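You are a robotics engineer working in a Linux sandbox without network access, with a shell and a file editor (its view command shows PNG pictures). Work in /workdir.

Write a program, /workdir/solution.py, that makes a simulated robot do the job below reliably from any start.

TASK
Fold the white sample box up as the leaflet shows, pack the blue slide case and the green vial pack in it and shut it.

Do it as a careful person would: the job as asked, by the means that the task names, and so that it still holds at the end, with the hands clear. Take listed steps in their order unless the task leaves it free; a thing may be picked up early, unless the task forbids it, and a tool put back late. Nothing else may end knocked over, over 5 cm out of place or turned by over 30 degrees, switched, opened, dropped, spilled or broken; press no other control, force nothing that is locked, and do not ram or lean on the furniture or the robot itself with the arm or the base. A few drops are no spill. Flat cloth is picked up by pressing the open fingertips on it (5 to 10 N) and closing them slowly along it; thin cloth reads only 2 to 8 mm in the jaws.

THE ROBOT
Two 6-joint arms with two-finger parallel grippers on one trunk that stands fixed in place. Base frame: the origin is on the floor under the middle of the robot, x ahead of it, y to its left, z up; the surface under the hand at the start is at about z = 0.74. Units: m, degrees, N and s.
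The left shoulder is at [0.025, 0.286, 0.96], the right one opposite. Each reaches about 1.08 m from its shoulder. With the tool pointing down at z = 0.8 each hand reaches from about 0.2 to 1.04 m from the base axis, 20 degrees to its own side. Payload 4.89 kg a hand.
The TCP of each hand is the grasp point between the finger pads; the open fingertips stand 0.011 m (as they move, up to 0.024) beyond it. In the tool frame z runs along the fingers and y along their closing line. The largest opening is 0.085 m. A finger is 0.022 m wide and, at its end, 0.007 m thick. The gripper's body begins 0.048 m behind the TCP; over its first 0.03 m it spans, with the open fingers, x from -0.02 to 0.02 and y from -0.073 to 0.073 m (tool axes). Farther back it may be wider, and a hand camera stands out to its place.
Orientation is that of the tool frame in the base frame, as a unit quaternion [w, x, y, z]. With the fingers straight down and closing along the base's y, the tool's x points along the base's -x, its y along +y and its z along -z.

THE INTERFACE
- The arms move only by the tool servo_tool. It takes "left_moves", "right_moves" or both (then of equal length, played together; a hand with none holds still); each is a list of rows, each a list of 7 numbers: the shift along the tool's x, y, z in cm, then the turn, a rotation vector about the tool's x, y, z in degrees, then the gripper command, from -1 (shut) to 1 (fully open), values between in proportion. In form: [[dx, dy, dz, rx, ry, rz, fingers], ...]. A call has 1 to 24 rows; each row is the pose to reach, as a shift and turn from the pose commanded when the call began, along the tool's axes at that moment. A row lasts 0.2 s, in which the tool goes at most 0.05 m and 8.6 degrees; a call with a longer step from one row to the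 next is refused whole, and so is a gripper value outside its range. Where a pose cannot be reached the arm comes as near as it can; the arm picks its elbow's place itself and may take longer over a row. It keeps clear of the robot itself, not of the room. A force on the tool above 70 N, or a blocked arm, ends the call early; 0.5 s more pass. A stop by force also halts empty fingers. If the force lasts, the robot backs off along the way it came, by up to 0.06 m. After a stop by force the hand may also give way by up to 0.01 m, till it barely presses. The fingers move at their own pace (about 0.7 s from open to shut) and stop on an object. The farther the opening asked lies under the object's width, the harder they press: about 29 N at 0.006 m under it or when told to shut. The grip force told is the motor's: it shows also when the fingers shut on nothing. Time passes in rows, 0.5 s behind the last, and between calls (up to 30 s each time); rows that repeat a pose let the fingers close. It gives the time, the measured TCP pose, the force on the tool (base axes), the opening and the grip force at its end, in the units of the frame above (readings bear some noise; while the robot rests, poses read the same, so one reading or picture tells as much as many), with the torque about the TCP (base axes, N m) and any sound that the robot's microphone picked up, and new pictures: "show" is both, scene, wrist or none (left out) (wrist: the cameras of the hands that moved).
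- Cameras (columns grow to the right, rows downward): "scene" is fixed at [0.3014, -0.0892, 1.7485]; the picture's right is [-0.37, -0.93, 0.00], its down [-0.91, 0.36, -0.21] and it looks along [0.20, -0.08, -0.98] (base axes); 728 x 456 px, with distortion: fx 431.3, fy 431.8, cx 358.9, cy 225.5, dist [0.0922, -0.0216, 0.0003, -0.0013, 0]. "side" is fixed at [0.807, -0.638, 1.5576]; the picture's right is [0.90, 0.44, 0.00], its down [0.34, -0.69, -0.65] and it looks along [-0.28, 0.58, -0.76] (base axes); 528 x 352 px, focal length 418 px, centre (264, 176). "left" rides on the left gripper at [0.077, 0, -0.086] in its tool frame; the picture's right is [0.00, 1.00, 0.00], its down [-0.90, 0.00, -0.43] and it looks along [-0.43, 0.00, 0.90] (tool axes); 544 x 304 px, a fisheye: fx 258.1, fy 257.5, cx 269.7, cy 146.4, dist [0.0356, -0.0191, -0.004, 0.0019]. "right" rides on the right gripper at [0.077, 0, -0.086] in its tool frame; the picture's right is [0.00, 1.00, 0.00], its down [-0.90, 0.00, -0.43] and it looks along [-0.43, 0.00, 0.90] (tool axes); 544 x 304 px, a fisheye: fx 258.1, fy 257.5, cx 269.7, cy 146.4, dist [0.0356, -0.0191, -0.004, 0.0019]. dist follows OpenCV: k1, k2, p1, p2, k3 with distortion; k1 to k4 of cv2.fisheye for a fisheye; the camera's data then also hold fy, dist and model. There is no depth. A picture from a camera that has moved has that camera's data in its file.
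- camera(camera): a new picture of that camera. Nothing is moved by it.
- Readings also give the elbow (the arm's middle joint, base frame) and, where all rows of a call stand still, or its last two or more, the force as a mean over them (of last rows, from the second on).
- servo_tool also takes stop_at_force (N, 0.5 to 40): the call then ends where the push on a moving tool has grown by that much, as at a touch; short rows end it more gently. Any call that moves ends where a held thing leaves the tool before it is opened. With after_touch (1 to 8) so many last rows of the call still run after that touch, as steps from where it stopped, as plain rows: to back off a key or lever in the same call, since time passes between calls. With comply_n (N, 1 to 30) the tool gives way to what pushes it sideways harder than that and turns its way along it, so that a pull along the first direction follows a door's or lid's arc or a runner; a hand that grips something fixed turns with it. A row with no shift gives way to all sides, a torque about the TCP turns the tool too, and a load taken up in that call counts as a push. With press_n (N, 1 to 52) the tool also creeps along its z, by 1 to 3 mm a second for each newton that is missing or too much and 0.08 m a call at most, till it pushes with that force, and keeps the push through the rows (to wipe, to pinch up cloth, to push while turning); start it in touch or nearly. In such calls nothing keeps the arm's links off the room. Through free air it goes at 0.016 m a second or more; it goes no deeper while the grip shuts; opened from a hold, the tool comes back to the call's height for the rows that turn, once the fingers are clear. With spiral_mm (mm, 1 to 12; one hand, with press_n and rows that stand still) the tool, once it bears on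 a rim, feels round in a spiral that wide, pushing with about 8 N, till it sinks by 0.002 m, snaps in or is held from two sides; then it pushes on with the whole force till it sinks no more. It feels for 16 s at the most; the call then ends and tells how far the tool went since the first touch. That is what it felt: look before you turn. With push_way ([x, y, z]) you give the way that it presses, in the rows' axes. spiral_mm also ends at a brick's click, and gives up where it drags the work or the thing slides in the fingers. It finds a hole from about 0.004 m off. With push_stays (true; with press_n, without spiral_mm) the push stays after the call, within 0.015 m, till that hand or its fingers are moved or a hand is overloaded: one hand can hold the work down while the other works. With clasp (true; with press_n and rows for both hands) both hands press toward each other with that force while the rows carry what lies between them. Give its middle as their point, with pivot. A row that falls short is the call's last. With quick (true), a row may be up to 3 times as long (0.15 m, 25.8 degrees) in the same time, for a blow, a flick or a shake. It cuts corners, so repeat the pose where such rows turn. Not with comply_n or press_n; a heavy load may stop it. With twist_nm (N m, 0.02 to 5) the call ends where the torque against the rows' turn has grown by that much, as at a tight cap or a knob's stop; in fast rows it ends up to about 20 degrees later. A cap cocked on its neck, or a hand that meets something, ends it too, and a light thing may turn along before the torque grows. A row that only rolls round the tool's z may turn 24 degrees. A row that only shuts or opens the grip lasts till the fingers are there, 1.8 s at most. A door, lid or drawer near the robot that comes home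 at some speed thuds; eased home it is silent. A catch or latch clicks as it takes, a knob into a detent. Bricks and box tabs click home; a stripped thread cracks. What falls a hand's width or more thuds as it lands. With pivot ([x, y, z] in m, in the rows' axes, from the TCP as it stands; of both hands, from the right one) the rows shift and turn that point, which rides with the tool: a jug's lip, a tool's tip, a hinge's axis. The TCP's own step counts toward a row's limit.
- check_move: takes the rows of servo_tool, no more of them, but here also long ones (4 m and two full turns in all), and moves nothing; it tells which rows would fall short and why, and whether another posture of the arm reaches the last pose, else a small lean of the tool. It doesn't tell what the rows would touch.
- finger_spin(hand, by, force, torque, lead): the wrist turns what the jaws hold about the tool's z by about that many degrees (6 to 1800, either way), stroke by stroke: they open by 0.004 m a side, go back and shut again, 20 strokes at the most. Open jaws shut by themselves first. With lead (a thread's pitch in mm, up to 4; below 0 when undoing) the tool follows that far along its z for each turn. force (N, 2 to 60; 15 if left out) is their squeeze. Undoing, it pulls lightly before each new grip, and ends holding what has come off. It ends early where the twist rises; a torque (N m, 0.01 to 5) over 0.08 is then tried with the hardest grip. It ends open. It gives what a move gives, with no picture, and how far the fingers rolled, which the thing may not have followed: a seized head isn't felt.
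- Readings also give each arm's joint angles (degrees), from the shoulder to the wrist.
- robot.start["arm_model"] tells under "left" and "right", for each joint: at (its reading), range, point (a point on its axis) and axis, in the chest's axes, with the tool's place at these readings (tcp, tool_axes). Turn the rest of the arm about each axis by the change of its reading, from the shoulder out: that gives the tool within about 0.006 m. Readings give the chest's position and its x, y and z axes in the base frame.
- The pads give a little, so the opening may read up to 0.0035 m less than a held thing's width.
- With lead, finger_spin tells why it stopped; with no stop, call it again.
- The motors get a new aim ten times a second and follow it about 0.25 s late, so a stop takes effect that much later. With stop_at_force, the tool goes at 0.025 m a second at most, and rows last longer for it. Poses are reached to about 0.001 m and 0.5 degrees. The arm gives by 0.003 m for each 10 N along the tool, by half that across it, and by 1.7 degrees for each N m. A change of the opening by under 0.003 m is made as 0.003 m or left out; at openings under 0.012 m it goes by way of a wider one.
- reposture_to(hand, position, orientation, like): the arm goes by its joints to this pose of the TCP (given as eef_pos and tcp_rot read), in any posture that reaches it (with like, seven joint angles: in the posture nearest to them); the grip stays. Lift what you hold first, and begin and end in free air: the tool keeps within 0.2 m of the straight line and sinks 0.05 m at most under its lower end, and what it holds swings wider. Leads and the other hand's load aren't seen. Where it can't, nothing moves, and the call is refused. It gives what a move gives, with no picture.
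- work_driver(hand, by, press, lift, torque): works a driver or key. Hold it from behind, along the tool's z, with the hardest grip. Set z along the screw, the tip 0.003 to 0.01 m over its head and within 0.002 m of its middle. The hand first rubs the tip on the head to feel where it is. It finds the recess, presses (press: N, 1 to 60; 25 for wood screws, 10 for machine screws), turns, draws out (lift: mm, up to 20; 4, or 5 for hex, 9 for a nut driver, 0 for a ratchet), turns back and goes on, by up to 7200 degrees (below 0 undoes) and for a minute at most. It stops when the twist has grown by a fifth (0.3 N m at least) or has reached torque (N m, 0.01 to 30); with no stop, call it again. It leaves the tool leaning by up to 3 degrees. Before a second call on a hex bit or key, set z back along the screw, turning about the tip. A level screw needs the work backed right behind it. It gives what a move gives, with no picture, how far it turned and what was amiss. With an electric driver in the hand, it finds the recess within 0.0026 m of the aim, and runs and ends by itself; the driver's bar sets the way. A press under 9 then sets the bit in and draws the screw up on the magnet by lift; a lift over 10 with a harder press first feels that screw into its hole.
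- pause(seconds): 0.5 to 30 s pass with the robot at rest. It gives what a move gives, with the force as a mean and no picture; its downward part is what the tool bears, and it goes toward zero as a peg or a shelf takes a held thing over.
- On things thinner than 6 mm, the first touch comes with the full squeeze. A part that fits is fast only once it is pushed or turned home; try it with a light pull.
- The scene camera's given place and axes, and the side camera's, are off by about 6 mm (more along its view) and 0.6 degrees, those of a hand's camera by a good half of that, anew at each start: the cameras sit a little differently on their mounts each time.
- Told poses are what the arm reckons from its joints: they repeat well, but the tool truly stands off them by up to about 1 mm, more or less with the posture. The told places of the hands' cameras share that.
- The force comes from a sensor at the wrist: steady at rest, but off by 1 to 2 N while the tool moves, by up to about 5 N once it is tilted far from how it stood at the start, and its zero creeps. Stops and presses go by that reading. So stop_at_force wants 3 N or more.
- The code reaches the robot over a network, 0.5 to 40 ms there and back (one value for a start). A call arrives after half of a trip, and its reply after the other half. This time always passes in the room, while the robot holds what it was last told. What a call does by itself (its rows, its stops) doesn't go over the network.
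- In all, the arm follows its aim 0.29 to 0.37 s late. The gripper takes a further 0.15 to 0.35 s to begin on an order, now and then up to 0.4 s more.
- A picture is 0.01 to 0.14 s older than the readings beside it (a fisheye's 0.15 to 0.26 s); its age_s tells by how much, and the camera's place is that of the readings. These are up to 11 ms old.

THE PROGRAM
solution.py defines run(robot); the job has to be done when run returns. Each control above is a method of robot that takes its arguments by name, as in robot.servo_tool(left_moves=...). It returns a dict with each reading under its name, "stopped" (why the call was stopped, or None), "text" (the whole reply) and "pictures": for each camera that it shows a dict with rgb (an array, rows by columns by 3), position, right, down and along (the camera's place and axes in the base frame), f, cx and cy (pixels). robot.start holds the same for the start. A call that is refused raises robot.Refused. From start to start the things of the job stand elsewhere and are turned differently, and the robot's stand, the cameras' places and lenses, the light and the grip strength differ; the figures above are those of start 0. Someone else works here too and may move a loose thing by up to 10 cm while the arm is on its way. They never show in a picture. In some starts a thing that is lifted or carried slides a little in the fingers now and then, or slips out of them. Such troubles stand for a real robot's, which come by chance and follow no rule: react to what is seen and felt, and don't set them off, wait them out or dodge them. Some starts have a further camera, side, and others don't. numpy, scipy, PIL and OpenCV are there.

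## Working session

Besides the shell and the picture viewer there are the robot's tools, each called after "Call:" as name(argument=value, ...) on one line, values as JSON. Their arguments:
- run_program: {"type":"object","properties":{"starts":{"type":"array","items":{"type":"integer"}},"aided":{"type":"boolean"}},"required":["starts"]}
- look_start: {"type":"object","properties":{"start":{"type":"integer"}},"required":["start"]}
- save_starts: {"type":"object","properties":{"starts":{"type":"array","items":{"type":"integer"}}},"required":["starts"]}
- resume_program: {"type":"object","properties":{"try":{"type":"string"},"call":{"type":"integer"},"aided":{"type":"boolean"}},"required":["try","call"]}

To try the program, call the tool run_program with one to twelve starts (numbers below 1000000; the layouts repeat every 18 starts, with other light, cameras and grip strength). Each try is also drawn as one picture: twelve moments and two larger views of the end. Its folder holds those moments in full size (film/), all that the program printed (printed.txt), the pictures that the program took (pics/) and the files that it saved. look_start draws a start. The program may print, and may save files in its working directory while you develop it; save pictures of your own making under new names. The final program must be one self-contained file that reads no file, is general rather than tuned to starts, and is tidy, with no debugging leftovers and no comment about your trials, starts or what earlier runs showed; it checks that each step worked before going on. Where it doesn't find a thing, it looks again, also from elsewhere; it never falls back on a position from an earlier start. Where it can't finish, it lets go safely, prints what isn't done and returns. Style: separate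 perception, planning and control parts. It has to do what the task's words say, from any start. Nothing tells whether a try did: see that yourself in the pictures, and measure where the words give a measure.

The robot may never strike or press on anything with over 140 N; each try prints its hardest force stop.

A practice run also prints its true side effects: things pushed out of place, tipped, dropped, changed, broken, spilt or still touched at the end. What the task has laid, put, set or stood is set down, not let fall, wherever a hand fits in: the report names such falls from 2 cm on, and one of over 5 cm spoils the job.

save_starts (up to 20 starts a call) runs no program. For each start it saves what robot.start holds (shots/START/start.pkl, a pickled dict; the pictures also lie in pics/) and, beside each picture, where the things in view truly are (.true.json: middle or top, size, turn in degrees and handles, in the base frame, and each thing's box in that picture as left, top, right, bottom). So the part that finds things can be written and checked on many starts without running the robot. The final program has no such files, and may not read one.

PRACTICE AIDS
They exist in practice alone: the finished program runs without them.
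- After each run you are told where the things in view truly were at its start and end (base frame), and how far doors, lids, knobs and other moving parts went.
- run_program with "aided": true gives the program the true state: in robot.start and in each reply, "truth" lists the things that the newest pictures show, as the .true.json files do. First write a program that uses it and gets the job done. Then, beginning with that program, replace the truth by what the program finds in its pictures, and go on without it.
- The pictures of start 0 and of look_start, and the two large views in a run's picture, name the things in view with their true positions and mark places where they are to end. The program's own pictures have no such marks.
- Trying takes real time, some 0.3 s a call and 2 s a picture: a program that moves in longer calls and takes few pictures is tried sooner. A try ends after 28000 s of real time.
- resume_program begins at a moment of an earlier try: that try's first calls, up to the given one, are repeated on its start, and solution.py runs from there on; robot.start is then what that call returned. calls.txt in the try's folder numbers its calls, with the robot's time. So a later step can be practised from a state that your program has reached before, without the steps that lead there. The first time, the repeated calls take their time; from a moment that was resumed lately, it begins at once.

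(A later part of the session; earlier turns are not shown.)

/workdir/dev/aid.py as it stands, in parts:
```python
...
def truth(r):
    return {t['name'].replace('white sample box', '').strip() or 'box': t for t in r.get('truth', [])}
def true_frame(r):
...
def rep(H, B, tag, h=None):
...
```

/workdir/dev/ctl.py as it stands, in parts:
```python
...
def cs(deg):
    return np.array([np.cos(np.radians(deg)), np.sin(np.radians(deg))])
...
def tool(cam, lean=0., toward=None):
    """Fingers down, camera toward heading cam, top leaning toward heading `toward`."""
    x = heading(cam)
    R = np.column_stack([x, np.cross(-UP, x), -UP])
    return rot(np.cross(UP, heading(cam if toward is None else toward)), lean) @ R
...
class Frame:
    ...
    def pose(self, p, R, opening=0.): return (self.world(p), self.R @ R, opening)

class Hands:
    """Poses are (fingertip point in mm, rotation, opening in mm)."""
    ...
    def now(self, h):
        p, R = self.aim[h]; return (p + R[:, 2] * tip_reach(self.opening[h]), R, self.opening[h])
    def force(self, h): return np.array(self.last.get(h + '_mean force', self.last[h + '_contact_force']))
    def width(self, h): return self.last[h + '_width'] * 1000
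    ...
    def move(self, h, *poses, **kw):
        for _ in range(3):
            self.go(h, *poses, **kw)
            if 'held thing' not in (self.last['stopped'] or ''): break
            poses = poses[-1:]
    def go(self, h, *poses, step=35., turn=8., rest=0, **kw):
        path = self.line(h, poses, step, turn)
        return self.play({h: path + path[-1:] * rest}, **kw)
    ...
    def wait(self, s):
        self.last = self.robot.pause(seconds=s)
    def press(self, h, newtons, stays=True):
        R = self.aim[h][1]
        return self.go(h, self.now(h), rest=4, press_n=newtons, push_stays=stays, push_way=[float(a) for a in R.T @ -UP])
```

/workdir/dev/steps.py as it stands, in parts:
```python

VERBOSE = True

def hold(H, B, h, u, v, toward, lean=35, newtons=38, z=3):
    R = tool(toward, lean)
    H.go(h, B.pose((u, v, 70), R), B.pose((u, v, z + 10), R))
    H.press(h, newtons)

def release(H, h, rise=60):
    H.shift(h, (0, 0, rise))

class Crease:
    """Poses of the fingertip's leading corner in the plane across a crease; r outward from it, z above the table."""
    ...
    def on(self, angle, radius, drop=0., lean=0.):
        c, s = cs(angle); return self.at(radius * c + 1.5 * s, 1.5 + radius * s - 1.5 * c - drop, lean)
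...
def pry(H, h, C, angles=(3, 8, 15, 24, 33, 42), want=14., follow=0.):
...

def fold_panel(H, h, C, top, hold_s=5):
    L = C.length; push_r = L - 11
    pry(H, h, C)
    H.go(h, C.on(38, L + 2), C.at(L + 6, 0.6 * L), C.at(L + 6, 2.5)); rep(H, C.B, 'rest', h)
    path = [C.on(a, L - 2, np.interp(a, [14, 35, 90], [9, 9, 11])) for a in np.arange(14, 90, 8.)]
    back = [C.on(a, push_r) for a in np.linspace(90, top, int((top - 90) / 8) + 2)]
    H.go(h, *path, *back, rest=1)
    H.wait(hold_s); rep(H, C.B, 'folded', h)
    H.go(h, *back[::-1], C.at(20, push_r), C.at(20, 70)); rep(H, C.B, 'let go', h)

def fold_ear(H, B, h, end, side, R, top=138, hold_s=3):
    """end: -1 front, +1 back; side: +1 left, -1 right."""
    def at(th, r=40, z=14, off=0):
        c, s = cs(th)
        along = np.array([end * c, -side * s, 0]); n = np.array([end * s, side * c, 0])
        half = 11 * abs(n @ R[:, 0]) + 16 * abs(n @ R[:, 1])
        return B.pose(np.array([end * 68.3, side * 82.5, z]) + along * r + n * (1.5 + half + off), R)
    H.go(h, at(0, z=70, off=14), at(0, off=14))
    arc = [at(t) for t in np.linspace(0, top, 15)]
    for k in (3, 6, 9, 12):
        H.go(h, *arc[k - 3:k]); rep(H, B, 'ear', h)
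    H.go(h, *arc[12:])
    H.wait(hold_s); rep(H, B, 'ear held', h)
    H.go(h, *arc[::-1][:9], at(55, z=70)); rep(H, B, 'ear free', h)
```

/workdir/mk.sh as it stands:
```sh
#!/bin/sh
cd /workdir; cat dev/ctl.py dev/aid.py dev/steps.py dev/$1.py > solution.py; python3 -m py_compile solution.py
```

Call:
resume_program(try="015_start3", call=77, aided=true)

```text
start 3: the program ran to its end; ended at 166 s after 19 calls; force stops 0; side effects: sp box inner is still touched; picture: runs/021_start3/film.png
truly, at the start (base frame, m): white sample box middle [0.56, -0.013, 0.741], turned 177.0 degrees; blue slide case middle [0.461, 0.237, 0.749], turned 159.0 degrees; white sample box inside top [0.56, -0.015, 0.743], turned 177.0 degrees; green vial pack middle [0.355, -0.183, 0.749], turned -153.0 degrees; white sample box left lid wing middle [0.646, -0.206, 0.741], turned to 0.0 degrees (shut 90.0, open 0.0); white sample box inner wall middle [0.567, 0.137, 0.741], turned to 0.0 degrees (shut 90.0, open 0.0); white sample box lid middle [0.551, -0.199, 0.741], turned to 0.0 degrees (shut 90.0, open 0.0); white sample box lid flap middle [0.547, -0.285, 0.741], turned to 0.0 degrees (shut 90.0, open 0.0); white sample box wall top middle [0.566, 0.11, 0.741], turned to -0.0 degrees (shut 90.0, open 0.0); white sample box left back ear middle [0.66, -0.113, 0.741], turned to 0.0 degrees (shut 90.0, open 0.0); white sample box back wall middle [0.555, -0.109, 0.741], turned to -0.0 degrees (shut 90.0, open 0.0); white sample box front wall middle [0.564, 0.083, 0.741], turned to -0.0 degrees (shut 90.0, open 0.0); white sample box right lid wing middle [0.456, -0.197, 0.741], turned to 0.0 degrees (shut 90.0, open 0.0); white sample box left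 front ear middle [0.67, 0.079, 0.741], turned to -0.0 degrees (shut 90.0, open 0.0); white sample box right front ear middle [0.459, 0.089, 0.741], turned to -0.0 degrees (shut 90.0, open 0.0); white sample box left side middle [0.665, -0.018, 0.741], turned to -0.0 degrees (shut 90.0, open 0.0)
truly, at the end (base frame, m): white sample box middle [0.565, -0.01, 0.741], turned 176.0 degrees; blue slide case middle [0.461, 0.237, 0.749], turned 159.0 degrees; white sample box inside top [0.565, -0.012, 0.743], turned 176.0 degrees; green vial pack middle [0.355, -0.183, 0.749], turned -153.0 degrees; white sample box wall top middle [0.57, 0.061, 0.792], turned to 46.6 degrees (shut 90.0, open 0.0); white sample box inner wall middle [0.569, 0.044, 0.775], turned to 99.5 degrees (shut 90.0, open 0.0); white sample box front wall middle [0.57, 0.062, 0.766], turned to 87.4 degrees (shut 90.0, open 0.0); white sample box right side middle [0.483, -0.005, 0.766], turned to 87.4 degrees (shut 90.0, open 0.0); white sample box left front ear middle [0.623, 0.054, 0.767], turned to 89.3 degrees (shut 90.0, open 0.0); white sample box left side middle [0.648, -0.016, 0.766], turned to 87.4 degrees (shut 90.0, open 0.0); white sample box left back ear middle [0.642, -0.111, 0.765], turned to -1.2 degrees (shut 90.0, open 0.0); white sample box right back ear middle [0.476, -0.1, 0.765], turned to -0.3 degrees (shut 90.0, open 0.0); white sample box back wall middle [0.559, -0.106, 0.742], turned to -0.0 degrees (shut 90.0, open 0.0); white sample box left lid wing middle [0.648, -0.206, 0.742], turned to 0.0 degrees (shut 90.0, open 0.0); white sample box lid middle [0.553, -0.196, 0.741], turned to 0.0 degrees (shut 90.0, open 0.0); white sample box right lid wing middle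 [0.458, -0.193, 0.742], turned to 0.0 degrees (shut 90.0, open 0.0)
truly, parts that move: white sample box left lid wing turns from 90 (shut) to 0 (open) degrees: 0 at the start, 0 to 0 on the way, 0 at the end; white sample box inner wall turns from 90 (shut) to 0 (open) degrees: 0 at the start, 0 to 121 on the way, 99.5 at the end; white sample box lid turns from 90 (shut) to 0 (open) degrees: 0 at the start, -0.2 to 0 on the way, 0 at the end; white sample box lid flap turns from 90 (shut) to 0 (open) degrees: 0 at the start, 0 to 0 on the way, 0 at the end; white sample box wall top turns from 90 (shut) to 0 (open) degrees: -0 at the start, -0 to 60.1 on the way, 46.6 at the end; white sample box left back ear turns from 90 (shut) to 0 (open) degrees: 0 at the start, -1.2 to 0 on the way, -1.2 at the end; white sample box back wall turns from 90 (shut) to 0 (open) degrees: -0 at the start, -0.7 to 0.3 on the way, -0 at the end; white sample box front wall turns from 90 (shut) to 0 (open) degrees: -0 at the start, -0 to 90.6 on the way, 87.4 at the end
!! right 16.4 
137 grip 2.7: tip [20.1, -81.2, 16.0] F [0.6, 0.3, 1.0] | Ls 71 Rs 90 Lfe 70 Rfe 86 Lbe -1 fw 34 wt 6 iw 13 | box [1, 0, 1] -1 t0
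138 grip 2.7: tip [20.1, -81.1, 15.9] F [1.0, -2.4, 13.4] | Ls 71 Rs 90 Lfe 70 Rfe 86 Lbe -1 fw 34 wt 6 iw 13 | box [1, 0, 1] -1 t0
!! left 2.7 stopped in row 20 (left hand): the held thing left the tool; the comma
149 rolled w 17.7: tip [-64.0, -29.2, 29.0] F [3.4, 1.5, 5.9] | Ls 86 Rs 90 Lfe 90 Rfe 90 Lbe -1 fw 89 wt 48 iw 109 | box [1, 1, 1] -1 t0
151 pinch w 9.2: tip [-67.6, -29.4, 26.7] F [3.0, 1.3, 5.9] | Ls 88 Rs 90 Lfe 90 Rfe 90 Lbe -1 fw 91 wt 58 iw 121 | box [1, 1, 1] -1 t0
154 let go: tip [20.0, -82.0, 80.0] F [0.4, 0.7, 0.0] | Ls 88 Rs 90 Lfe 90 Rfe 90 Lbe -1 fw 90 wt 59 iw 120 | box [1, 1, 2] -1 t0
156 above: tip [-71.0, 59.9, 67.5] F [-0.1, 2.3, 1.3] | Ls 88 Rs 90 Lfe 90 Lbe -1 fw 90 wt 60 iw 120 | box [1, 1, 2] -1 t0
157 touch: tip [-70.3, 60.1, 62.5] F [-0.2, 0.7, -0.6] | Ls 88 Rs 90 Lfe 90 Lbe -1 fw 90 wt 60 iw 120 | box [1, 1, 2] -1 t0
158 push: tip [-70.1, 59.9, 59.4] F [-0.2, 0.5, -0.3] | Ls 88 Rs 90 Lfe 90 Lbe -1 fw 90 wt 60 iw 120 | box [1, 1, 2] -1 t0

159 push: tip [-70.7, 59.2, 56.6] F [0.1, 2.0, 1.0] | Ls 88 Rs 90 Lfe 90 Lbe -1 fw 90 wt 60 iw 120 | box [1, 1, 2] -1 t0

160 push: tip [-70.8, 59.6, 56.0] F [-0.2, 0.8, 4.7] | Ls 88 Rs 90 Lfe 90 Lbe -1 fw 90 wt 60 iw 120 | box [1, 1, 2] -1 t0

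161 push: tip [-70.9, 59.7, 55.6] F [0.8, -1.3, 11.0] | Ls 88 Rs 90 Lfe 90 Lbe -1 fw 90 wt 60 iw 120 | box [1, 1, 2] -1 t0

162 push: tip [-70.8, 59.5, 55.2] F [1.6, -3.7, 17.3] | Ls 88 Rs 90 Lfe 90 Lbe -1 fw 90 wt 60 iw 119 | box [1, 1, 2] -1 t0

164 off: tip [-0.1, 59.0, 119.2] F [-0.1, -0.0, -0.4] | Ls 88 Rs 90 Lfe 90 Lbe -1 fw 90 wt 60 iw 119 | box [1, 1, 2] -1 t0
166 open: tip [-67.4, -29.4, 27.4] F [1.3, 0.1, 1.8] | Ls 87 Rs 87 Lfe 89 Lbe -1 fw 87 wt 47 iw 100 | box [-4, 1, 1] -1 t0
```

```bash
cd /workdir && cat runs/021_start3/calls.txt | tail -20 | tr '\n' ';'; ls runs/021_start3/pics; python3 - <<'EOF'
import cv2,glob,numpy as np
fs=sorted(glob.glob('runs/021_start3/pics/*right.png'))
ims=[cv2.resize(cv2.imread(f),None,fx=1.8,fy=1.8,interpolation=cv2.INTER_CUBIC) for f in fs[-2:]]
cv2.imwrite('dev/a.png',np.vstack(ims))
EOF
```

```text
77 130.6 s servo_tool;78 131.7 s servo_tool;79 133.4 s servo_tool;80 136.6 s servo_tool;81 138.2 s servo_tool;82 142.7 s servo_tool;83 147.6 s servo_tool;84 149.3 s servo_tool;85 151.1 s servo_tool;86 152.9 s servo_tool;87 153.9 s servo_tool;88 156.2 s servo_tool;89 157.3 s servo_tool;90 158.3 s servo_tool;91 159.4 s servo_tool;92 160.4 s servo_tool;93 161.4 s servo_tool;94 162.4 s servo_tool;95 163.9 s servo_tool;96 166.3 s servo_tool;101_left.json
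101_left.png
101_scene.json
101_scene.png
114_right.json
114_right.png
114_scene.json
114_scene.png
121_right.json
121_right.png
121_scene.json
121_scene.png
```

View /workdir/dev/a.png

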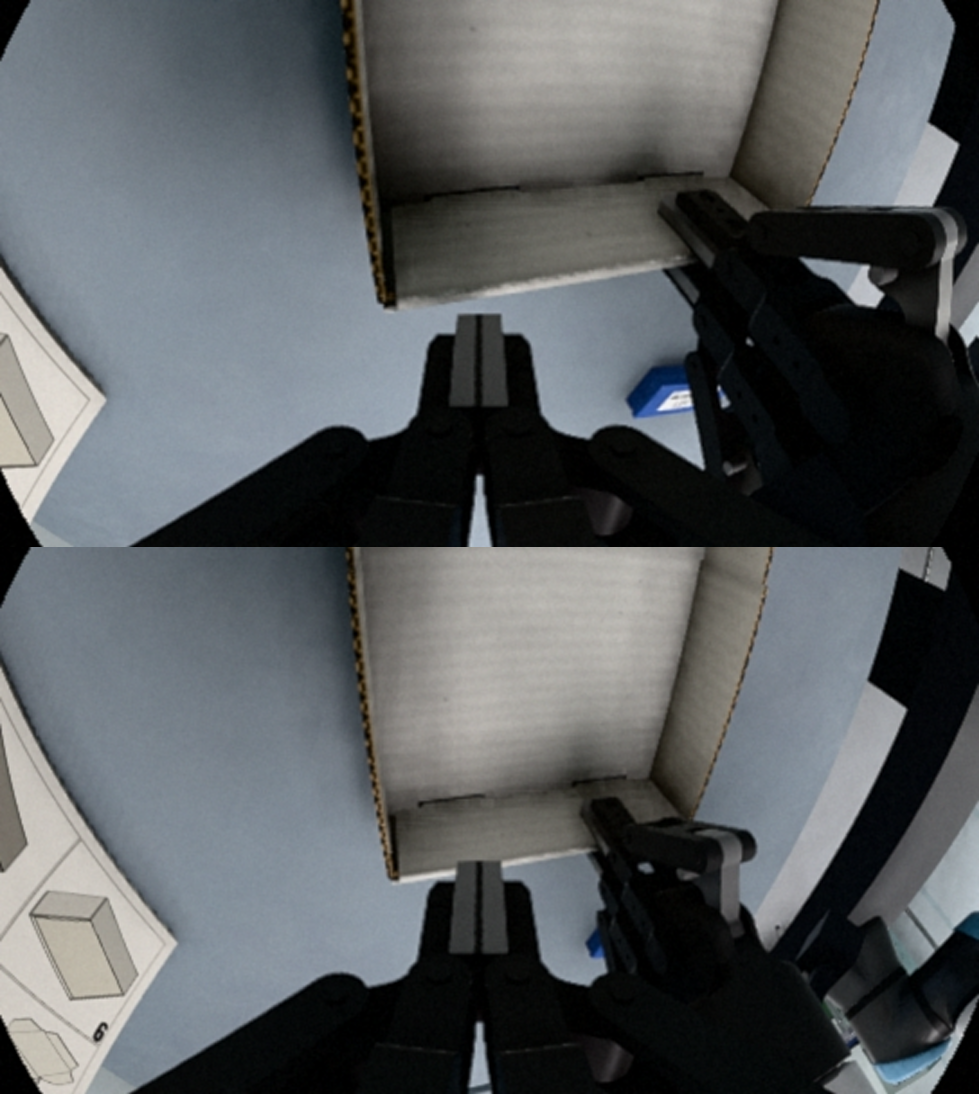

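```bash
cd /workdir && cat > dev/e11.py <<'EOF'
def run(robot):
    H = Hands(robot); B = true_frame(robot.start); h = 'left'
    print(truth(robot.start)['inner wall'])
    for k in range(5):
        H.last = robot.servo_tool(right_moves=[[float(a) for a in H.aim['right'][1].T @ [0, 0, -0.3]] + [0, 0, 0, -1]] * 2); rep(H, B, 'push', 'right')
        print(H.last['text'].split('chest axes')[1][72:], H.force('left'))
        if H.force('right')[2] > 45: break
    print(truth(H.last)['inner wall'])
EOF
./mk.sh e11
```

```text
(no output)
```

Call:
resume_program(try="021_start3", call=94, aided=true)

```text
start 3: the program ran to its end; ended at 168 s after 5 calls; force stops 0; side effects: sp box front is still touched; sp box roll is still touched; sp box inner is still touched; picture: runs/022_start3/film.png
truly, at the start (base frame, m): white sample box middle [0.56, -0.013, 0.741], turned 177.0 degrees; blue slide case middle [0.461, 0.237, 0.749], turned 159.0 degrees; white sample box inside top [0.56, -0.015, 0.743], turned 177.0 degrees; green vial pack middle [0.355, -0.183, 0.749], turned -153.0 degrees; white sample box left lid wing middle [0.646, -0.206, 0.741], turned to 0.0 degrees (shut 90.0, open 0.0); white sample box inner wall middle [0.567, 0.137, 0.741], turned to 0.0 degrees (shut 90.0, open 0.0); white sample box lid middle [0.551, -0.199, 0.741], turned to 0.0 degrees (shut 90.0, open 0.0); white sample box lid flap middle [0.547, -0.285, 0.741], turned to 0.0 degrees (shut 90.0, open 0.0); white sample box wall top middle [0.566, 0.11, 0.741], turned to -0.0 degrees (shut 90.0, open 0.0); white sample box left back ear middle [0.66, -0.113, 0.741], turned to 0.0 degrees (shut 90.0, open 0.0); white sample box back wall middle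 [0.555, -0.109, 0.741], turned to -0.0 degrees (shut 90.0, open 0.0); white sample box front wall middle [0.564, 0.083, 0.741], turned to -0.0 degrees (shut 90.0, open 0.0); white sample box right lid wing middle [0.456, -0.197, 0.741], turned to 0.0 degrees (shut 90.0, open 0.0); white sample box left front ear middle [0.67, 0.079, 0.741], turned to -0.0 degrees (shut 90.0, open 0.0); white sample box right front ear middle [0.459, 0.089, 0.741], turned to -0.0 degrees (shut 90.0, open 0.0); white sample box left side middle [0.665, -0.018, 0.741], turned to -0.0 degrees (shut 90.0, open 0.0)
truly, at the end (base frame, m): white sample box middle [0.566, -0.015, 0.743], turned 177.0 degrees; blue slide case middle [0.461, 0.237, 0.749], turned 159.0 degrees; white sample box inside top [0.566, -0.016, 0.744], turned 177.0 degrees; green vial pack middle [0.355, -0.183, 0.749], turned -153.0 degrees; white sample box wall top middle [0.57, 0.054, 0.79], turned to 80.5 degrees (shut 90.0, open 0.0); white sample box right front ear middle [0.517, 0.057, 0.765], turned to 89.7 degrees (shut 90.0, open 0.0); white sample box inner wall middle [0.569, 0.051, 0.767], turned to 99.9 degrees (shut 90.0, open 0.0); white sample box front wall middle [0.57, 0.057, 0.766], turned to 90.1 degrees (shut 90.0, open 0.0); white sample box left front ear middle [0.622, 0.051, 0.766], turned to 89.7 degrees (shut 90.0, open 0.0); white sample box left side middle [0.648, -0.019, 0.767], turned to 88.8 degrees (shut 90.0, open 0.0); white sample box right side middle [0.484, -0.01, 0.767], turned to 90.2 degrees (shut 90.0, open 0.0); white sample box left back ear middle [0.643, -0.114, 0.768], turned to -1.2 degrees (shut 90.0, open 0.0); white sample box right back ear middle [0.479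, -0.105, 0.768], turned to -0.3 degrees (shut 90.0, open 0.0); white sample box back wall middle [0.56, -0.11, 0.744], turned to -0.9 degrees (shut 90.0, open 0.0); white sample box lid middle [0.555, -0.201, 0.744], turned to -0.1 degrees (shut 90.0, open 0.0); white sample box left lid wing middle [0.65, -0.209, 0.744], turned to 0.0 degrees (shut 90.0, open 0.0)
truly, parts that move: white sample box left lid wing turns from 90 (shut) to 0 (open) degrees: 0 at the start, 0 to 0 on the way, 0 at the end; white sample box inner wall turns from 90 (shut) to 0 (open) degrees: 0 at the start, 0 to 121 on the way, 99.9 at the end; white sample box lid turns from 90 (shut) to 0 (open) degrees: 0 at the start, -0.2 to 0 on the way, -0.1 at the end; white sample box lid flap turns from 90 (shut) to 0 (open) degrees: 0 at the start, 0 to 0 on the way, 0 at the end; white sample box wall top turns from 90 (shut) to 0 (open) degrees: -0 at the start, -0 to 80.5 on the way, 80.5 at the end; white sample box left back ear turns from 90 (shut) to 0 (open) degrees: 0 at the start, -1.2 to 0 on the way, -1.2 at the end; white sample box back wall turns from 90 (shut) to 0 (open) degrees: -0 at the start, -0.9 to 0.3 on the way, -0.9 at the end; white sample box front wall turns from 90 (shut) to 0 (open) degrees: -0 at the start, -0 to 90.6 on the way, 90.1 at the end
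{'name': 'white sample box inner wall', 'centre': [0.569, 0.051, 0.769], 'handles': [[0.569, 0.051, 0.754]], 'moves': 'turns', 'axis': [1.0, -0.06, 0.0], 'pivot': [0.569, 0.051, 0.793], 'now': 119.4, 'shut_open': [90.0, 0.0]}
164 push: tip [-71.9, 58.7, 54.9] F [0.5, -2.9, 21.4] | Ls 88 Rs 90 Lfe 90 Rfe 90 Lbe -1 fw 90 wt 60 iw 119 | box [0, 0, 2] -0 t0
 [ 1.   0.3 -0.8]
164 push: tip [-71.9, 58.8, 54.8] F [1.0, -4.9, 27.8] | Ls 88 Rs 90 Lfe 90 Rfe 90 Lbe -1 fw 90 wt 60 iw 119 | box [0, 0, 2] -0 t0
 [ 1.8  0.3 -1.1]
166 push: tip [-72.1, 58.9, 54.7] F [1.8, -6.4, 34.4] | Ls 88 Rs 90 Lfe 90 Rfe 90 Lbe -1 fw 90 wt 61 iw 119 | box [0, 0, 2] 1 t1
 [ 2.8  0.3 -1.6]
166 push: tip [-72.4, 59.1, 54.5] F [2.5, -8.5, 40.9] | Ls 88 Rs 90 Lfe 90 Rfe 90 Lbe -1 fw 90 wt 62 iw 118 | box [0, 0, 2] 1 t1
 [ 3.5  0.5 -2.2]
168 push: tip [-71.6, 59.1, 52.8] F [4.7, -9.3, 43.6] | Ls 89 Rs 90 Lfe 90 Rfe 90 Lbe -1 fw 90 wt 80 iw 100 | box [0, 1, 3] 1 t1 heard: click, click
 click, click [ 4.1  1.  -2.4]
{'name': 'white sample box inner wall', 'centre': [0.569, 0.051, 0.767], 'handles': [[0.569, 0.05, 0.751]], 'moves': 'turns', 'axis': [1.0, -0.06, 0.0], 'pivot': [0.569, 0.051, 0.791], 'now': 99.9, 'shut_open': [90.0, 0.0]}
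```

```bash
cd /workdir && sed -i 's/^VERBOSE = True/VERBOSE = False/' dev/steps.py && python3 - <<'EOF'
s=open('dev/steps.py').read()
old=s[s.index("def fold_panel"):]
new='''def fold_panel(H, h, C, top, hold_s=5):
    L = C.length; push_r = L - 11
    pry(H, h, C, angles=(3, 10, 19, 29, 40), want=13)
    H.go(h, C.on(36, L + 2), C.at(L + 6, 0.6 * L), C.at(L + 6, 2.5)); rep(H, C.B, 'rest', h)
    path = [C.on(a, L - 2, np.interp(a, [14, 35, 90], [0.19 * L, 9, 9])) for a in np.arange(14, 90, 8.)]
    back = [C.on(a, push_r) for a in np.linspace(90, top, int((top - 90) / 8) + 2)]
    H.go(h, *path, *back, rest=1)
    H.wait(hold_s); rep(H, C.B, 'folded', h)
    H.go(h, *back[::-1], C.at(0.7 * L, push_r), C.at(0.7 * L, 70)); rep(H, C.B, 'let go', h)

def fold_ear(H, B, h, end, side, R, top=150, hold_s=4):
    """end: -1 front, +1 back; side: +1 left, -1 right."""
    def at(th, r=40, z=14, off=0):
        c, s = cs(th)
        along = np.array([end * c, -side * s, 0]); n = np.array([end * s, side * c, 0])
        half = 11 * abs(n @ R[:, 0]) + 16 * abs(n @ R[:, 1])
        return B.pose(np.array([end * 68.3, side * 82.5, z]) + along * r + n * (1.5 + half + off), R)
    H.go(h, at(0, z=70, off=14), at(0, off=14))
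    arc = [at(t) for t in np.linspace(0, top, 15)]
    H.go(h, *arc)
    H.wait(hold_s); rep(H, B, 'ear held', h)
    H.go(h, *arc[::-1][:9], at(60, z=70)); rep(H, B, 'ear free', h)

def span(B, outer, inner, v):
    """Pose with the two fingertips' inner edges at these (u, z) points."""
    o, i = np.array(outer, float), np.array(inner, float); m = (o + i) / 2; d = i - o
    return B.pose((m[0], v, m[1]), tool(-90, np.degrees(np.arctan2(d[1], abs(d[0]))), 180 if d[0] > 0 else 0), np.linalg.norm(d))
'''
open('dev/steps.py','w').write(s.replace(old,new))
EOF
tail -1 runs/022_start3/calls.txt
cat > dev/e12.py <<'EOF'
def run(robot):
    H = Hands(robot); B = true_frame(robot.start); h = 'right'; R = tool(-90)
    release(H, h, 40)
    H.press('left', 20)
    H.go(h, B.pose((110, 60, 90), R)); B = true_frame(H.last); rep(H, B, 'start', h)
    fold_ear(H, B, h, 1, 1, R)
    fold_ear(H, B, h, 1, -1, R)
    H.go(h, B.pose((230, 0, 90), R))
    H.move('left', (*H.now('left')[:2], 30), rest=2); release(H, 'left', 70); rep(H, B, 'left off')
    H.go('left', B.pose((60, 0, 100), tool(180, 25)), show='both'); B = true_frame(H.last)
    hold(H, B, 'left', 145, 0, 180, lean=25)
    fold_panel(H, h, Crease(B, (208, 77.1), 90, 40, R), 155)
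    H.go(h, B.pose((220, -100, 70), R))
    fold_panel(H, h, Crease(B, (208, -77.1), -90, 40, R), 155)
    H.go(h, B.pose((300, 0, 70), tool(0)))
    fold_panel(H, h, Crease(B, (252.6, 0), 0, 40, tool(0)), 92, hold_s=2)
EOF
./mk.sh e12
```

```text
99 167.5 s servo_tool
```

Call:
resume_program(try="022_start3", call=99, aided=true)

```text
start 3: the program ran to its end; ended at 292 s after 64 calls; force stops 0; side effects: sp box lid is still touched; picture: runs/023_start3/film.png
truly, at the start (base frame, m): white sample box middle [0.56, -0.013, 0.741], turned 177.0 degrees; blue slide case middle [0.461, 0.237, 0.749], turned 159.0 degrees; white sample box inside top [0.56, -0.015, 0.743], turned 177.0 degrees; green vial pack middle [0.355, -0.183, 0.749], turned -153.0 degrees; white sample box left lid wing middle [0.646, -0.206, 0.741], turned to 0.0 degrees (shut 90.0, open 0.0); white sample box inner wall middle [0.567, 0.137, 0.741], turned to 0.0 degrees (shut 90.0, open 0.0); white sample box lid middle [0.551, -0.199, 0.741], turned to 0.0 degrees (shut 90.0, open 0.0); white sample box lid flap middle [0.547, -0.285, 0.741], turned to 0.0 degrees (shut 90.0, open 0.0); white sample box wall top middle [0.566, 0.11, 0.741], turned to -0.0 degrees (shut 90.0, open 0.0); white sample box left back ear middle [0.66, -0.113, 0.741], turned to 0.0 degrees (shut 90.0, open 0.0); white sample box back wall middle [0.555, -0.109, 0.741], turned to -0.0 degrees (shut 90.0, open 0.0); white sample box front wall middle [0.564, 0.083, 0.741], turned to -0.0 degrees (shut 90.0, open 0.0); white sample box right lid wing middle [0.456, -0.197, 0.741], turned to 0.0 degrees (shut 90.0, open 0.0); white sample box left front ear middle [0.67, 0.079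, 0.741], turned to -0.0 degrees (shut 90.0, open 0.0); white sample box right front ear middle [0.459, 0.089, 0.741], turned to -0.0 degrees (shut 90.0, open 0.0); white sample box left side middle [0.665, -0.018, 0.741], turned to -0.0 degrees (shut 90.0, open 0.0)
truly, at the end (base frame, m): white sample box middle [0.567, -0.016, 0.742], turned 177.0 degrees; blue slide case middle [0.461, 0.237, 0.749], turned 159.0 degrees; white sample box inside top [0.567, -0.018, 0.743], turned 177.0 degrees; green vial pack middle [0.355, -0.183, 0.749], turned -153.0 degrees; white sample box back wall middle [0.562, -0.112, 0.741], turned to -0.2 degrees (shut 90.0, open 0.0); white sample box lid middle [0.557, -0.202, 0.741], turned to 0.2 degrees (shut 90.0, open 0.0); white sample box lid flap middle [0.553, -0.281, 0.756], turned to 49.6 degrees (shut 90.0, open 0.0); white sample box right back ear middle [0.508, -0.087, 0.766], turned to 79.3 degrees (shut 90.0, open 0.0); white sample box left back ear middle [0.618, -0.091, 0.766], turned to 83.3 degrees (shut 90.0, open 0.0); white sample box right lid wing middle [0.479, -0.201, 0.759], turned to 87.1 degrees (shut 90.0, open 0.0); white sample box left lid wing middle [0.634, -0.209, 0.76], turned to 89.4 degrees (shut 90.0, open 0.0); white sample box right side middle [0.486, -0.012, 0.766], turned to 89.9 degrees (shut 90.0, open 0.0); white sample box left side middle [0.649, -0.021, 0.766], turned to 88.6 degrees (shut 90.0, open 0.0); white sample box inner wall middle [0.57, 0.048, 0.768], turned to 106.3 degrees (shut 90.0, open 0.0); white sample box wall top middle [0.571, 0.052, 0.791], turned to 72.4 degrees (shut 90.0, open 0.0); white sample box front wall middle [0.571, 0.055, 0.766], turned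 to 89.7 degrees (shut 90.0, open 0.0)
truly, parts that move: white sample box left lid wing turns from 90 (shut) to 0 (open) degrees: 0 at the start, 0 to 152.9 on the way, 89.4 at the end; white sample box inner wall turns from 90 (shut) to 0 (open) degrees: 0 at the start, 0 to 119.4 on the way, 106.3 at the end; white sample box lid turns from 90 (shut) to 0 (open) degrees: 0 at the start, -0.1 to 0.3 on the way, 0.2 at the end; white sample box lid flap turns from 90 (shut) to 0 (open) degrees: 0 at the start, 0 to 90.9 on the way, 49.6 at the end; white sample box wall top turns from 90 (shut) to 0 (open) degrees: -0 at the start, -0 to 80.5 on the way, 72.4 at the end; white sample box left back ear turns from 90 (shut) to 0 (open) degrees: 0 at the start, -1.2 to 144.7 on the way, 83.3 at the end; white sample box back wall turns from 90 (shut) to 0 (open) degrees: -0 at the start, -0.9 to -0 on the way, -0.2 at the end; white sample box front wall turns from 90 (shut) to 0 (open) degrees: -0 at the start, -0 to 90.5 on the way, 89.7 at the end
12.1, 3.5, 2.7] | Ls 89 Rs 90 Lfe 90 Lbe 84 Rbe 138 fw 90 wt 73 iw 106 | box [-2, -1, 1] -0 t0
199 ear free: tip [105.9, -58.4, 70.6] F [-0.6, 0.1, 0.3] | Ls 89 Rs 90 Lfe 90 Lbe 83 Rbe 79 fw 90 wt 73 iw 106 | box [-1, -1, 1] -0 t0
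!! left 16.6 
203 left off: | Ls 89 Rs 90 Lfe 90 Rbe 79 fw 90 wt 72 iw 106 | box [1, -1, 1] -0 t0
219 edge 39.4 r 34.6 z0 -0.2: tip [208.2, 127.5, 0.8] F [-0.5, 13.4, 0.6] | Ls 89 Rs 90 Lbe 83 Rbe 79 fw 90 wt 72 iw 106 Lw 2 | box [0, 1, 2] -0 t0
224 pried [13.2, 11.7, 11.3, 12.4, 11.2]: tip [208.7, 120.0, 23.7] F [0.9, 11.9, 3.2] | Ls 89 Rs 90 Lbe 83 Rbe 79 fw 90 wt 72 iw 106 Lw 37 | box [0, 1, 2] -0 t0
225 rest: tip [208.2, 133.7, 2.0] F [-0.4, 0.4, 0.9] | Ls 89 Rs 90 Lbe 83 Rbe 79 fw 90 wt 72 iw 106 Lw 13 | box [0, 1, 2] -0 t0
235 folded: tip [207.8, 62.1, 15.9] F [-0.7, 1.1, 3.7] | Ls 89 Rs 90 Lbe 83 Rbe 79 fw 90 wt 72 iw 106 Lw 153 | box [0, 2, 2] -0 t0
238 let go: tip [207.9, 115.9, 69.7] F [-0.1, 0.3, 0.3] | Ls 89 Rs 90 Lbe 83 Rbe 79 fw 90 wt 72 iw 106 Lw 89 | box [0, 2, 2] -0 t0
249 edge 38.1 r 33.6 z0 0.2: tip [208.5, -126.2, 0.2] F [1.9, -12.6, 5.6] | Ls 89 Rs 90 Lbe 83 Rbe 79 fw 90 wt 72 iw 106 Lw 89 | box [1, 3, 2] -0 t0
254 pried [10.2, 9.2, 10.6, 12.1, 13.1]: tip [209.7, -118.0, 19.6] F [3.3, -14.4, 3.2] | Ls 89 Rs 90 Lbe 83 Rbe 79 fw 90 wt 72 iw 106 Lw 89 Rw 30 | box [0, 3, 1] 1 t0
255 rest: tip [208.0, -133.2, 2.1] F [-0.1, 0.1, 0.2] | Ls 89 Rs 90 Lbe 83 Rbe 79 fw 90 wt 72 iw 106 Lw 89 Rw 9 | box [0, 3, 2] 1 t0
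266 folded: tip [207.2, -60.0, 16.5] F [-1.1, -0.1, 4.3] | Ls 89 Rs 90 Lbe 83 Rbe 79 fw 90 wt 72 iw 106 Lw 89 Rw 149 | box [1, 3, 2] 1 t0
269 let go: tip [207.2, -114.3, 69.6] F [-0.5, 0.1, 0.3] | Ls 89 Rs 90 Lbe 83 Rbe 79 fw 90 wt 72 iw 106 Lw 89 Rw 87 | box [1, 3, 2] 1 t0
278 edge 40.6 r 36.5 z0 -0.2: tip [304.2, 0.5, 0.3] F [14.5, 1.2, 2.1] | Ls 89 Rs 90 Lbe 83 Rbe 79 fw 90 wt 72 iw 106 Lw 89 Rw 87 | box [1, 3, 2] 1 t0
283 pried [14.3, 12.6, 10.8, 12.8, 14.2]: tip [296.3, 0.1, 24.5] F [13.5, -0.1, 5.9] | Ls 89 Rs 90 Lbe 83 Rbe 79 fw 90 wt 72 iw 106 Lw 89 Rw 87 flap 37 | box [0, 3, 2] 1 t0
284 rest: tip [309.5, -0.2, 2.2] F [-0.8, 0.0, 0.3] | Ls 89 Rs 90 Lbe 83 Rbe 79 fw 90 wt 72 iw 106 Lw 89 Rw 87 flap 13 | box [0, 3, 2] 1 t0
290 folded: tip [265.3, 0.2, 30.8] F [2.9, 0.2, 1.8] | Ls 89 Rs 90 Lbe 83 Rbe 79 fw 90 wt 72 iw 106 Lw 89 Rw 87 flap 91 | box [0, 3, 2] 1 t0
292 let go: tip [292.2, -0.5, 69.5] F [-0.2, 0.1, 0.1] | Ls 89 Rs 90 Lbe 83 Rbe 79 fw 90 wt 72 iw 106 Lw 89 Rw 87 flap 50 | box [0, 3, 2] 1 t0
```

```bash
cd /workdir && head -8 runs/023_start3/printed.txt | cut -c1-170; tail -1 runs/023_start3/calls.txt
```

```text
!! right 19.6 
173 start: tip [110.1, 61.2, 89.8] F [-0.1, -0.1, 0.3] | Ls 89 Rs 90 Lfe 90 Lbe -1 fw 90 wt 73 iw 106 | box [0, 0, 1] -0 t0
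183 ear held: tip [42.6, 45.6, 13.7] F [0.2, -0.4, 0.2] | Ls 89 Rs 90 Lfe 90 Lbe 145 fw 90 wt 73 iw 106 | box [0, 0, 1] -0 t0
186 ear free: tip [105.7, 58.3, 69.9] F [-0.2, -0.0, 0.2] | Ls 89 Rs 90 Lfe 90 Lbe 84 fw 90 wt 73 iw 106 | box [0, 0, 1] -0 t0
196 ear held: tip [46.0, -44.6, 14.7] F [12.1, 3.5, 2.7] | Ls 89 Rs 90 Lfe 90 Lbe 84 Rbe 138 fw 90 wt 73 iw 106 | box [-2, -1, 1] -0 t0
199 ear free: tip [105.9, -58.4, 70.6] F [-0.6, 0.1, 0.3] | Ls 89 Rs 90 Lfe 90 Lbe 83 Rbe 79 fw 90 wt 73 iw 106 | box [-1, -1, 1] -0 t0
!! left 16.6 
203 left off: | Ls 89 Rs 90 Lfe 90 Rbe 79 fw 90 wt 72 iw 106 | box [1, -1, 1] -0 t0
163 291.8 s servo_tool
```

View /workdir/runs/023_start3/film.png

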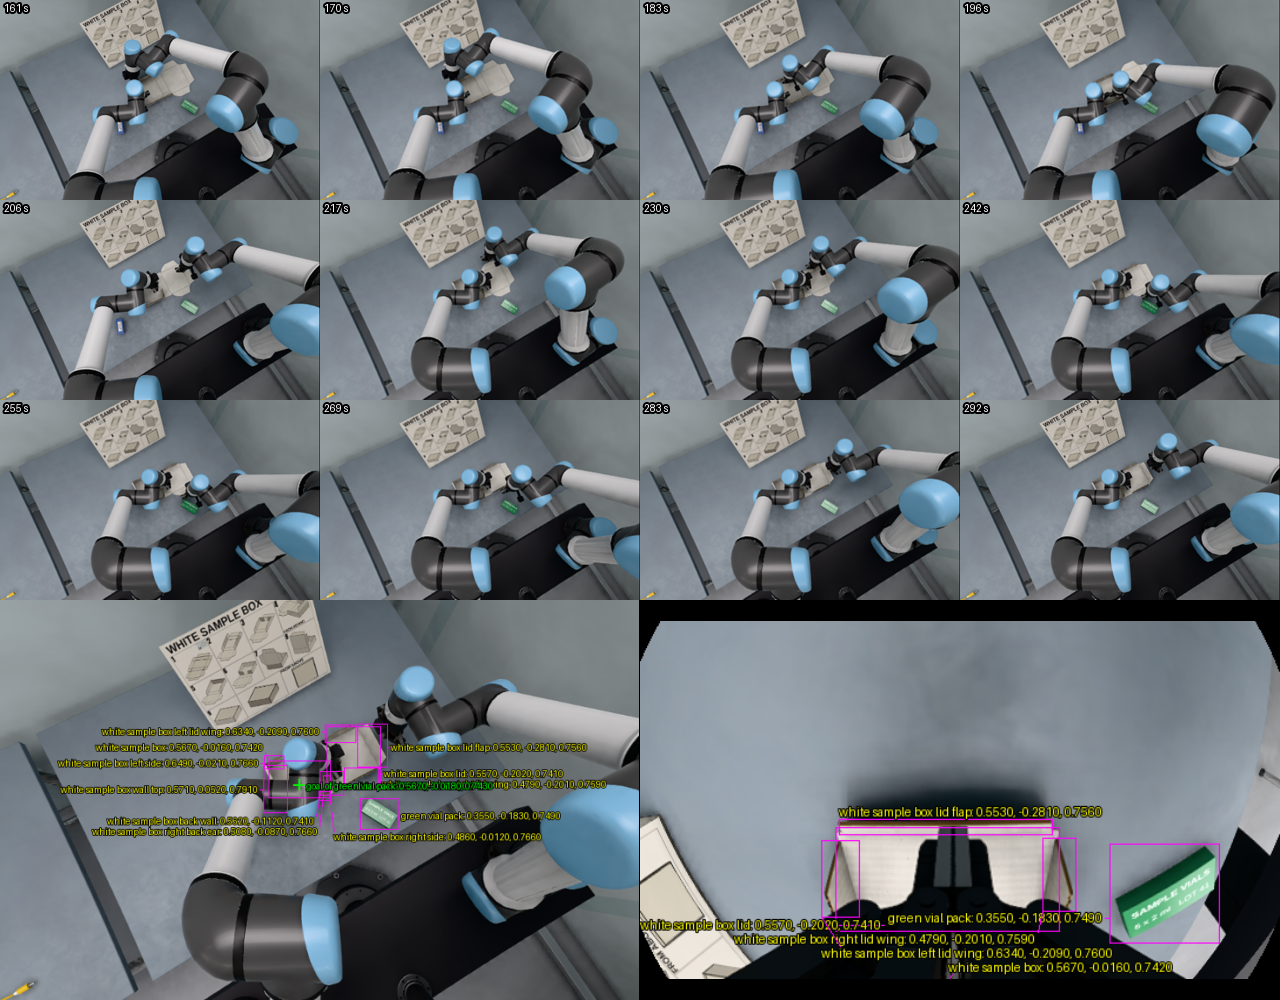

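```bash
cd /workdir && cat > dev/e13.py <<'EOF'
def lid_point(beta, r):
    c, s = cs(beta); return (71.3 - r * c + 1.5 * s, 49.4 + r * s + 1.5 * c)

def run(robot):
    H = Hands(robot); B = true_frame(robot.start); h = 'right'
    release(H, 'left', 70)
    H.go('left', B.pose((-20, 0, 100), tool(180, 25)))
    hold(H, B, 'left', -20, 0, 180, lean=25, newtons=25)
    C = Crease(B, (71.6, 0), 0, 181, tool(0))
    H.go(h, C.at(225, 60, 35), C.at(215, 17, 35), C.at(196, 17, 35))
    for a0 in (0, 25, 50, 75):
        H.go(h, *[C.on(4.6 + a, 194, 0, np.interp(a, [20, 90], [35, 10])) for a in np.linspace(a0, a0 + 25, 6)[1:]]); rep(H, B, 'raise', h)
    H.wait(2)
    H.go(h, C.at(0, 215, 10), C.at(100, 215, 30), C.at(160, 170, 45), show='both'); rep(H, B, 'raised', h)
    release(H, 'left', 80)
    F = Crease(B, (-73.3, 0), 180, 0, tool(180))
    H.go('left', F.at(15, 80, 45), F.at(10, 46, 45), F.at(0, 46, 45)); rep(H, B, 'stop', 'left')
    H.go(h, span(B, (215, 60), (178, 110), 0), span(B, (195, 40), (160, 90), 0), span(B, (150, 48), (115, 98), 0))
    for beta, low in ((90, (105, 53)), (70, (85, 48)), (55, (76, 42)), (44, (74.5, 37)), (34, (74.5, 33)), (24, (74.5, 30))):
        H.move(h, span(B, low, lid_point(beta, 55), 0), step=8, turn=5, rest=1); rep(H, B, f'beta {beta} w {H.width(h):.0f}', h)
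    H.go('left', F.at(22, 50, 30), F.at(28, 72, 0), show='both'); rep(H, B, 'ready', 'left')
    for r, z in ((15, 72), (9, 63), (3, 56), (-5, 56), (-12.5, 56)):
        H.go('left', F.at(r, z), step=4); rep(H, B, f'tuck', 'left')
    for beta in (17, 10):
        H.move(h, span(B, (74.5, 25), lid_point(beta, 55), 0), step=2, turn=2, rest=1); rep(H, B, f'beta {beta} w {H.width(h):.0f}', h)
    H.go('left', F.at(10, 58), F.at(10, 100), show='both'); rep(H, B, 'left off', 'left')
    H.go('left', F.at(-45, 100), F.at(-45, 75)); 
    H.go('left', F.at(-45, 48), stop_at_force=12); rep(H, B, 'pressed', 'left')
    H.wait(3)
    H.move(h, span(B, (95, 35), (30, 85), 0), span(B, (150, 80), (85, 130), 0)); rep(H, B, 'right off', h)
    H.go('left', F.at(-45, 100), F.at(40, 160), show='both'); rep(H, B, 'left off', 'left')
    H.wait(20); rep(H, B, 'end', 'left')
EOF
./mk.sh e13
```

```text
(no output)
```

Call:
resume_program(try="023_start3", call=163, aided=true)

```text
start 3: the program ran to its end; ended at 369 s after 35 calls; force stops 0; side effects: none; picture: runs/024_start3/film.png
truly, at the start (base frame, m): white sample box middle [0.56, -0.013, 0.741], turned 177.0 degrees; blue slide case middle [0.461, 0.237, 0.749], turned 159.0 degrees; white sample box inside top [0.56, -0.015, 0.743], turned 177.0 degrees; green vial pack middle [0.355, -0.183, 0.749], turned -153.0 degrees; white sample box left lid wing middle [0.646, -0.206, 0.741], turned to 0.0 degrees (shut 90.0, open 0.0); white sample box inner wall middle [0.567, 0.137, 0.741], turned to 0.0 degrees (shut 90.0, open 0.0); white sample box lid middle [0.551, -0.199, 0.741], turned to 0.0 degrees (shut 90.0, open 0.0); white sample box lid flap middle [0.547, -0.285, 0.741],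 turned to 0.0 degrees (shut 90.0, open 0.0); white sample box wall top middle [0.566, 0.11, 0.741], turned to -0.0 degrees (shut 90.0, open 0.0); white sample box left back ear middle [0.66, -0.113, 0.741], turned to 0.0 degrees (shut 90.0, open 0.0); white sample box back wall middle [0.555, -0.109, 0.741], turned to -0.0 degrees (shut 90.0, open 0.0); white sample box front wall middle [0.564, 0.083, 0.741], turned to -0.0 degrees (shut 90.0, open 0.0); white sample box right lid wing middle [0.456, -0.197, 0.741], turned to 0.0 degrees (shut 90.0, open 0.0); white sample box left front ear middle [0.67, 0.079, 0.741], turned to -0.0 degrees (shut 90.0, open 0.0); white sample box right front ear middle [0.459, 0.089, 0.741], turned to -0.0 degrees (shut 90.0, open 0.0); white sample box left side middle [0.665, -0.018, 0.741], turned to -0.0 degrees (shut 90.0, open 0.0)
truly, at the end (base frame, m): white sample box middle [0.566, -0.017, 0.741], turned 177.0 degrees; blue slide case middle [0.461, 0.237, 0.749], turned 159.0 degrees; white sample box inside top [0.566, -0.019, 0.743], turned 177.0 degrees; green vial pack middle [0.355, -0.183, 0.749], turned -153.0 degrees; white sample box back wall middle [0.56, -0.113, 0.743], turned to 4.2 degrees (shut 90.0, open 0.0); white sample box lid middle [0.555, -0.202, 0.756], turned to 5.4 degrees (shut 90.0, open 0.0); white sample box left back ear middle [0.617, -0.091, 0.766], turned to 83.3 degrees (shut 90.0, open 0.0); white sample box right back ear middle [0.506, -0.087, 0.766], turned to 79.3 degrees (shut 90.0, open 0.0); white sample box left lid wing middle [0.633, -0.206, 0.774], turned to 89.4 degrees (shut 90.0, open 0.0); white sample box right lid wing middle [0.478, -0.198, 0.774], turned to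 87.1 degrees (shut 90.0, open 0.0); white sample box wall top middle [0.57, 0.051, 0.791], turned to 72.4 degrees (shut 90.0, open 0.0); white sample box lid flap middle [0.551, -0.278, 0.784], turned to 49.0 degrees (shut 90.0, open 0.0); white sample box front wall middle [0.57, 0.054, 0.766], turned to 89.7 degrees (shut 90.0, open 0.0); white sample box inner wall middle [0.57, 0.048, 0.768], turned to 106.4 degrees (shut 90.0, open 0.0); white sample box left side middle [0.648, -0.022, 0.766], turned to 88.6 degrees (shut 90.0, open 0.0); white sample box right side middle [0.484, -0.012, 0.766], turned to 88.4 degrees (shut 90.0, open 0.0)
truly, parts that move: white sample box left lid wing turns from 90 (shut) to 0 (open) degrees: 0 at the start, 0 to 152.9 on the way, 89.4 at the end; white sample box inner wall turns from 90 (shut) to 0 (open) degrees: 0 at the start, 0 to 106.4 on the way, 106.4 at the end; white sample box lid turns from 90 (shut) to 0 (open) degrees: 0 at the start, -0.1 to 26.5 on the way, 5.4 at the end; white sample box lid flap turns from 90 (shut) to 0 (open) degrees: 0 at the start, 0 to 90.9 on the way, 49 at the end; white sample box wall top turns from 90 (shut) to 0 (open) degrees: -0 at the start, -0 to 80.5 on the way, 72.4 at the end; white sample box left back ear turns from 90 (shut) to 0 (open) degrees: 0 at the start, -1.2 to 144.7 on the way, 83.3 at the end; white sample box back wall turns from 90 (shut) to 0 (open) degrees: -0 at the start, -0.9 to 24.7 on the way, 4.2 at the end; white sample box front wall turns from 90 (shut) to 0 (open) degrees: -0 at the start, -0 to 90.1 on the way, 89.7 at the end
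box [1, -1, 1] 0 t0
324 beta 44 w 67: tip [54.2, 0.2, 63.0] F [0.9, 0.5, 0.7] | Ls 89 Rs 88 Rfe 90 Lbe 83 Rbe 79 fw 90 wt 72 iw 106 bw 4 lid 5 Lw 89 Rw 87 | box [1, -1, 1] 0 t0
326 beta 34 w 67: tip [51.4, 0.4, 56.8] F [0.9, 0.6, 0.6] | Ls 89 Rs 88 Rfe 90 Lbe 83 Rbe 79 fw 90 wt 72 iw 106 bw 4 lid 5 Lw 89 Rw 87 | box [1, -1, 1] 0 t0
327 beta 24 w 67: tip [48.5, 0.8, 52.1] F [0.8, 0.5, 1.0] | Ls 89 Rs 88 Rfe 90 Lbe 83 Rbe 79 fw 90 wt 72 iw 106 bw 4 lid 5 Lw 89 Rw 87 | box [1, -1, 1] 0 t0
329 ready: tip [-112.0, 0.4, 71.3] F [0.0, 0.0, 0.0] | Ls 89 Rs 88 Lbe 83 Rbe 79 fw 90 wt 72 iw 106 bw 4 lid 5 Lw 89 Rw 87 flap 49 | box [1, -1, 1] 0 t0
330 tuck: tip [-98.8, 0.1, 71.4] F [-0.1, 0.3, -0.2] | Ls 89 Rs 88 Lbe 83 Rbe 79 fw 90 wt 72 iw 106 bw 4 lid 5 Lw 89 Rw 87 flap 49 | box [1, -1, 1] 0 t0
331 tuck: tip [-92.9, 0.9, 63.2] F [-0.0, 0.1, 0.2] | Ls 89 Rs 88 Lbe 83 Rbe 79 fw 90 wt 72 iw 106 bw 4 lid 5 Lw 89 Rw 87 flap 49 | box [1, -1, 1] 0 t0
332 tuck: tip [-86.7, 0.9, 55.6] F [0.3, 0.2, 0.3] | Ls 89 Rs 88 Lbe 83 Rbe 79 fw 90 wt 72 iw 106 bw 4 lid 5 Lw 89 Rw 87 flap 49 | box [1, -1, 1] 0 t0
334 tuck: tip [-78.9, 0.3, 55.5] F [-0.3, -0.0, 0.1] | Ls 89 Rs 88 Lbe 83 Rbe 79 fw 90 wt 72 iw 106 bw 4 lid 5 Lw 89 Rw 87 flap 49 | box [1, -1, 1] 0 t0
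334 tuck: tip [-70.8, 0.5, 55.9] F [0.2, 0.0, 0.0] | Ls 89 Rs 88 Lbe 83 Rbe 79 fw 90 wt 72 iw 106 bw 4 lid 5 Lw 89 Rw 87 flap 49 | box [1, -1, 1] 0 t0
336 beta 17 w 70: tip [47.3, -0.0, 45.7] F [0.9, 0.3, 0.8] | Ls 89 Rs 88 Lbe 83 Rbe 79 fw 90 wt 72 iw 106 bw 4 lid 5 Lw 89 Rw 87 flap 49 | box [1, -1, 1] 0 t0
337 beta 10 w 67: tip [46.0, 0.1, 42.7] F [0.8, 0.3, 0.7] | Ls 89 Rs 88 Lbe 83 Rbe 79 fw 90 wt 72 iw 106 bw 4 lid 5 Lw 89 Rw 87 flap 49 | box [1, -1, 1] 0 t0
339 left off: tip [-94.1, 0.2, 99.6] F [-0.0, 0.4, -0.1] | Ls 89 Rs 88 Lbe 83 Rbe 79 fw 90 wt 72 iw 106 bw 4 lid 5 Lw 89 Rw 87 flap 49 | box [1, -1, 1] 0 t0
342 pressed: tip [-38.3, -0.1, 47.7] F [0.2, 0.3, 0.3] | Ls 89 Rs 88 Lbe 83 Rbe 79 fw 90 wt 72 iw 106 bw 4 lid 5 Lw 89 Rw 87 flap 49 | box [1, -1, 1] 0 t0
347 right off: tip [117.4, -0.1, 104.9] F [0.3, 0.9, 0.6] | Ls 89 Rs 88 Lbe 83 Rbe 79 fw 90 wt 72 iw 106 bw 4 lid 5 Lw 89 Rw 87 flap 49 | box [1, -1, 1] 0 t0
348 left off: tip [-124.0, 0.9, 159.2] F [0.3, 0.3, 0.0] | Ls 89 Rs 88 Lbe 83 Rbe 79 fw 90 wt 72 iw 106 bw 4 lid 5 Lw 89 Rw 87 flap 49 | box [1, -1, 1] 0 t0
369 end: tip [-124.1, 0.8, 159.3] F [0.5, 0.2, 0.0] | Ls 89 Rs 88 Lbe 83 Rbe 79 fw 90 wt 72 iw 106 bw 4 lid 5 Lw 89 Rw 87 flap 49 | box [1, -1, 1] 0 t0
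```

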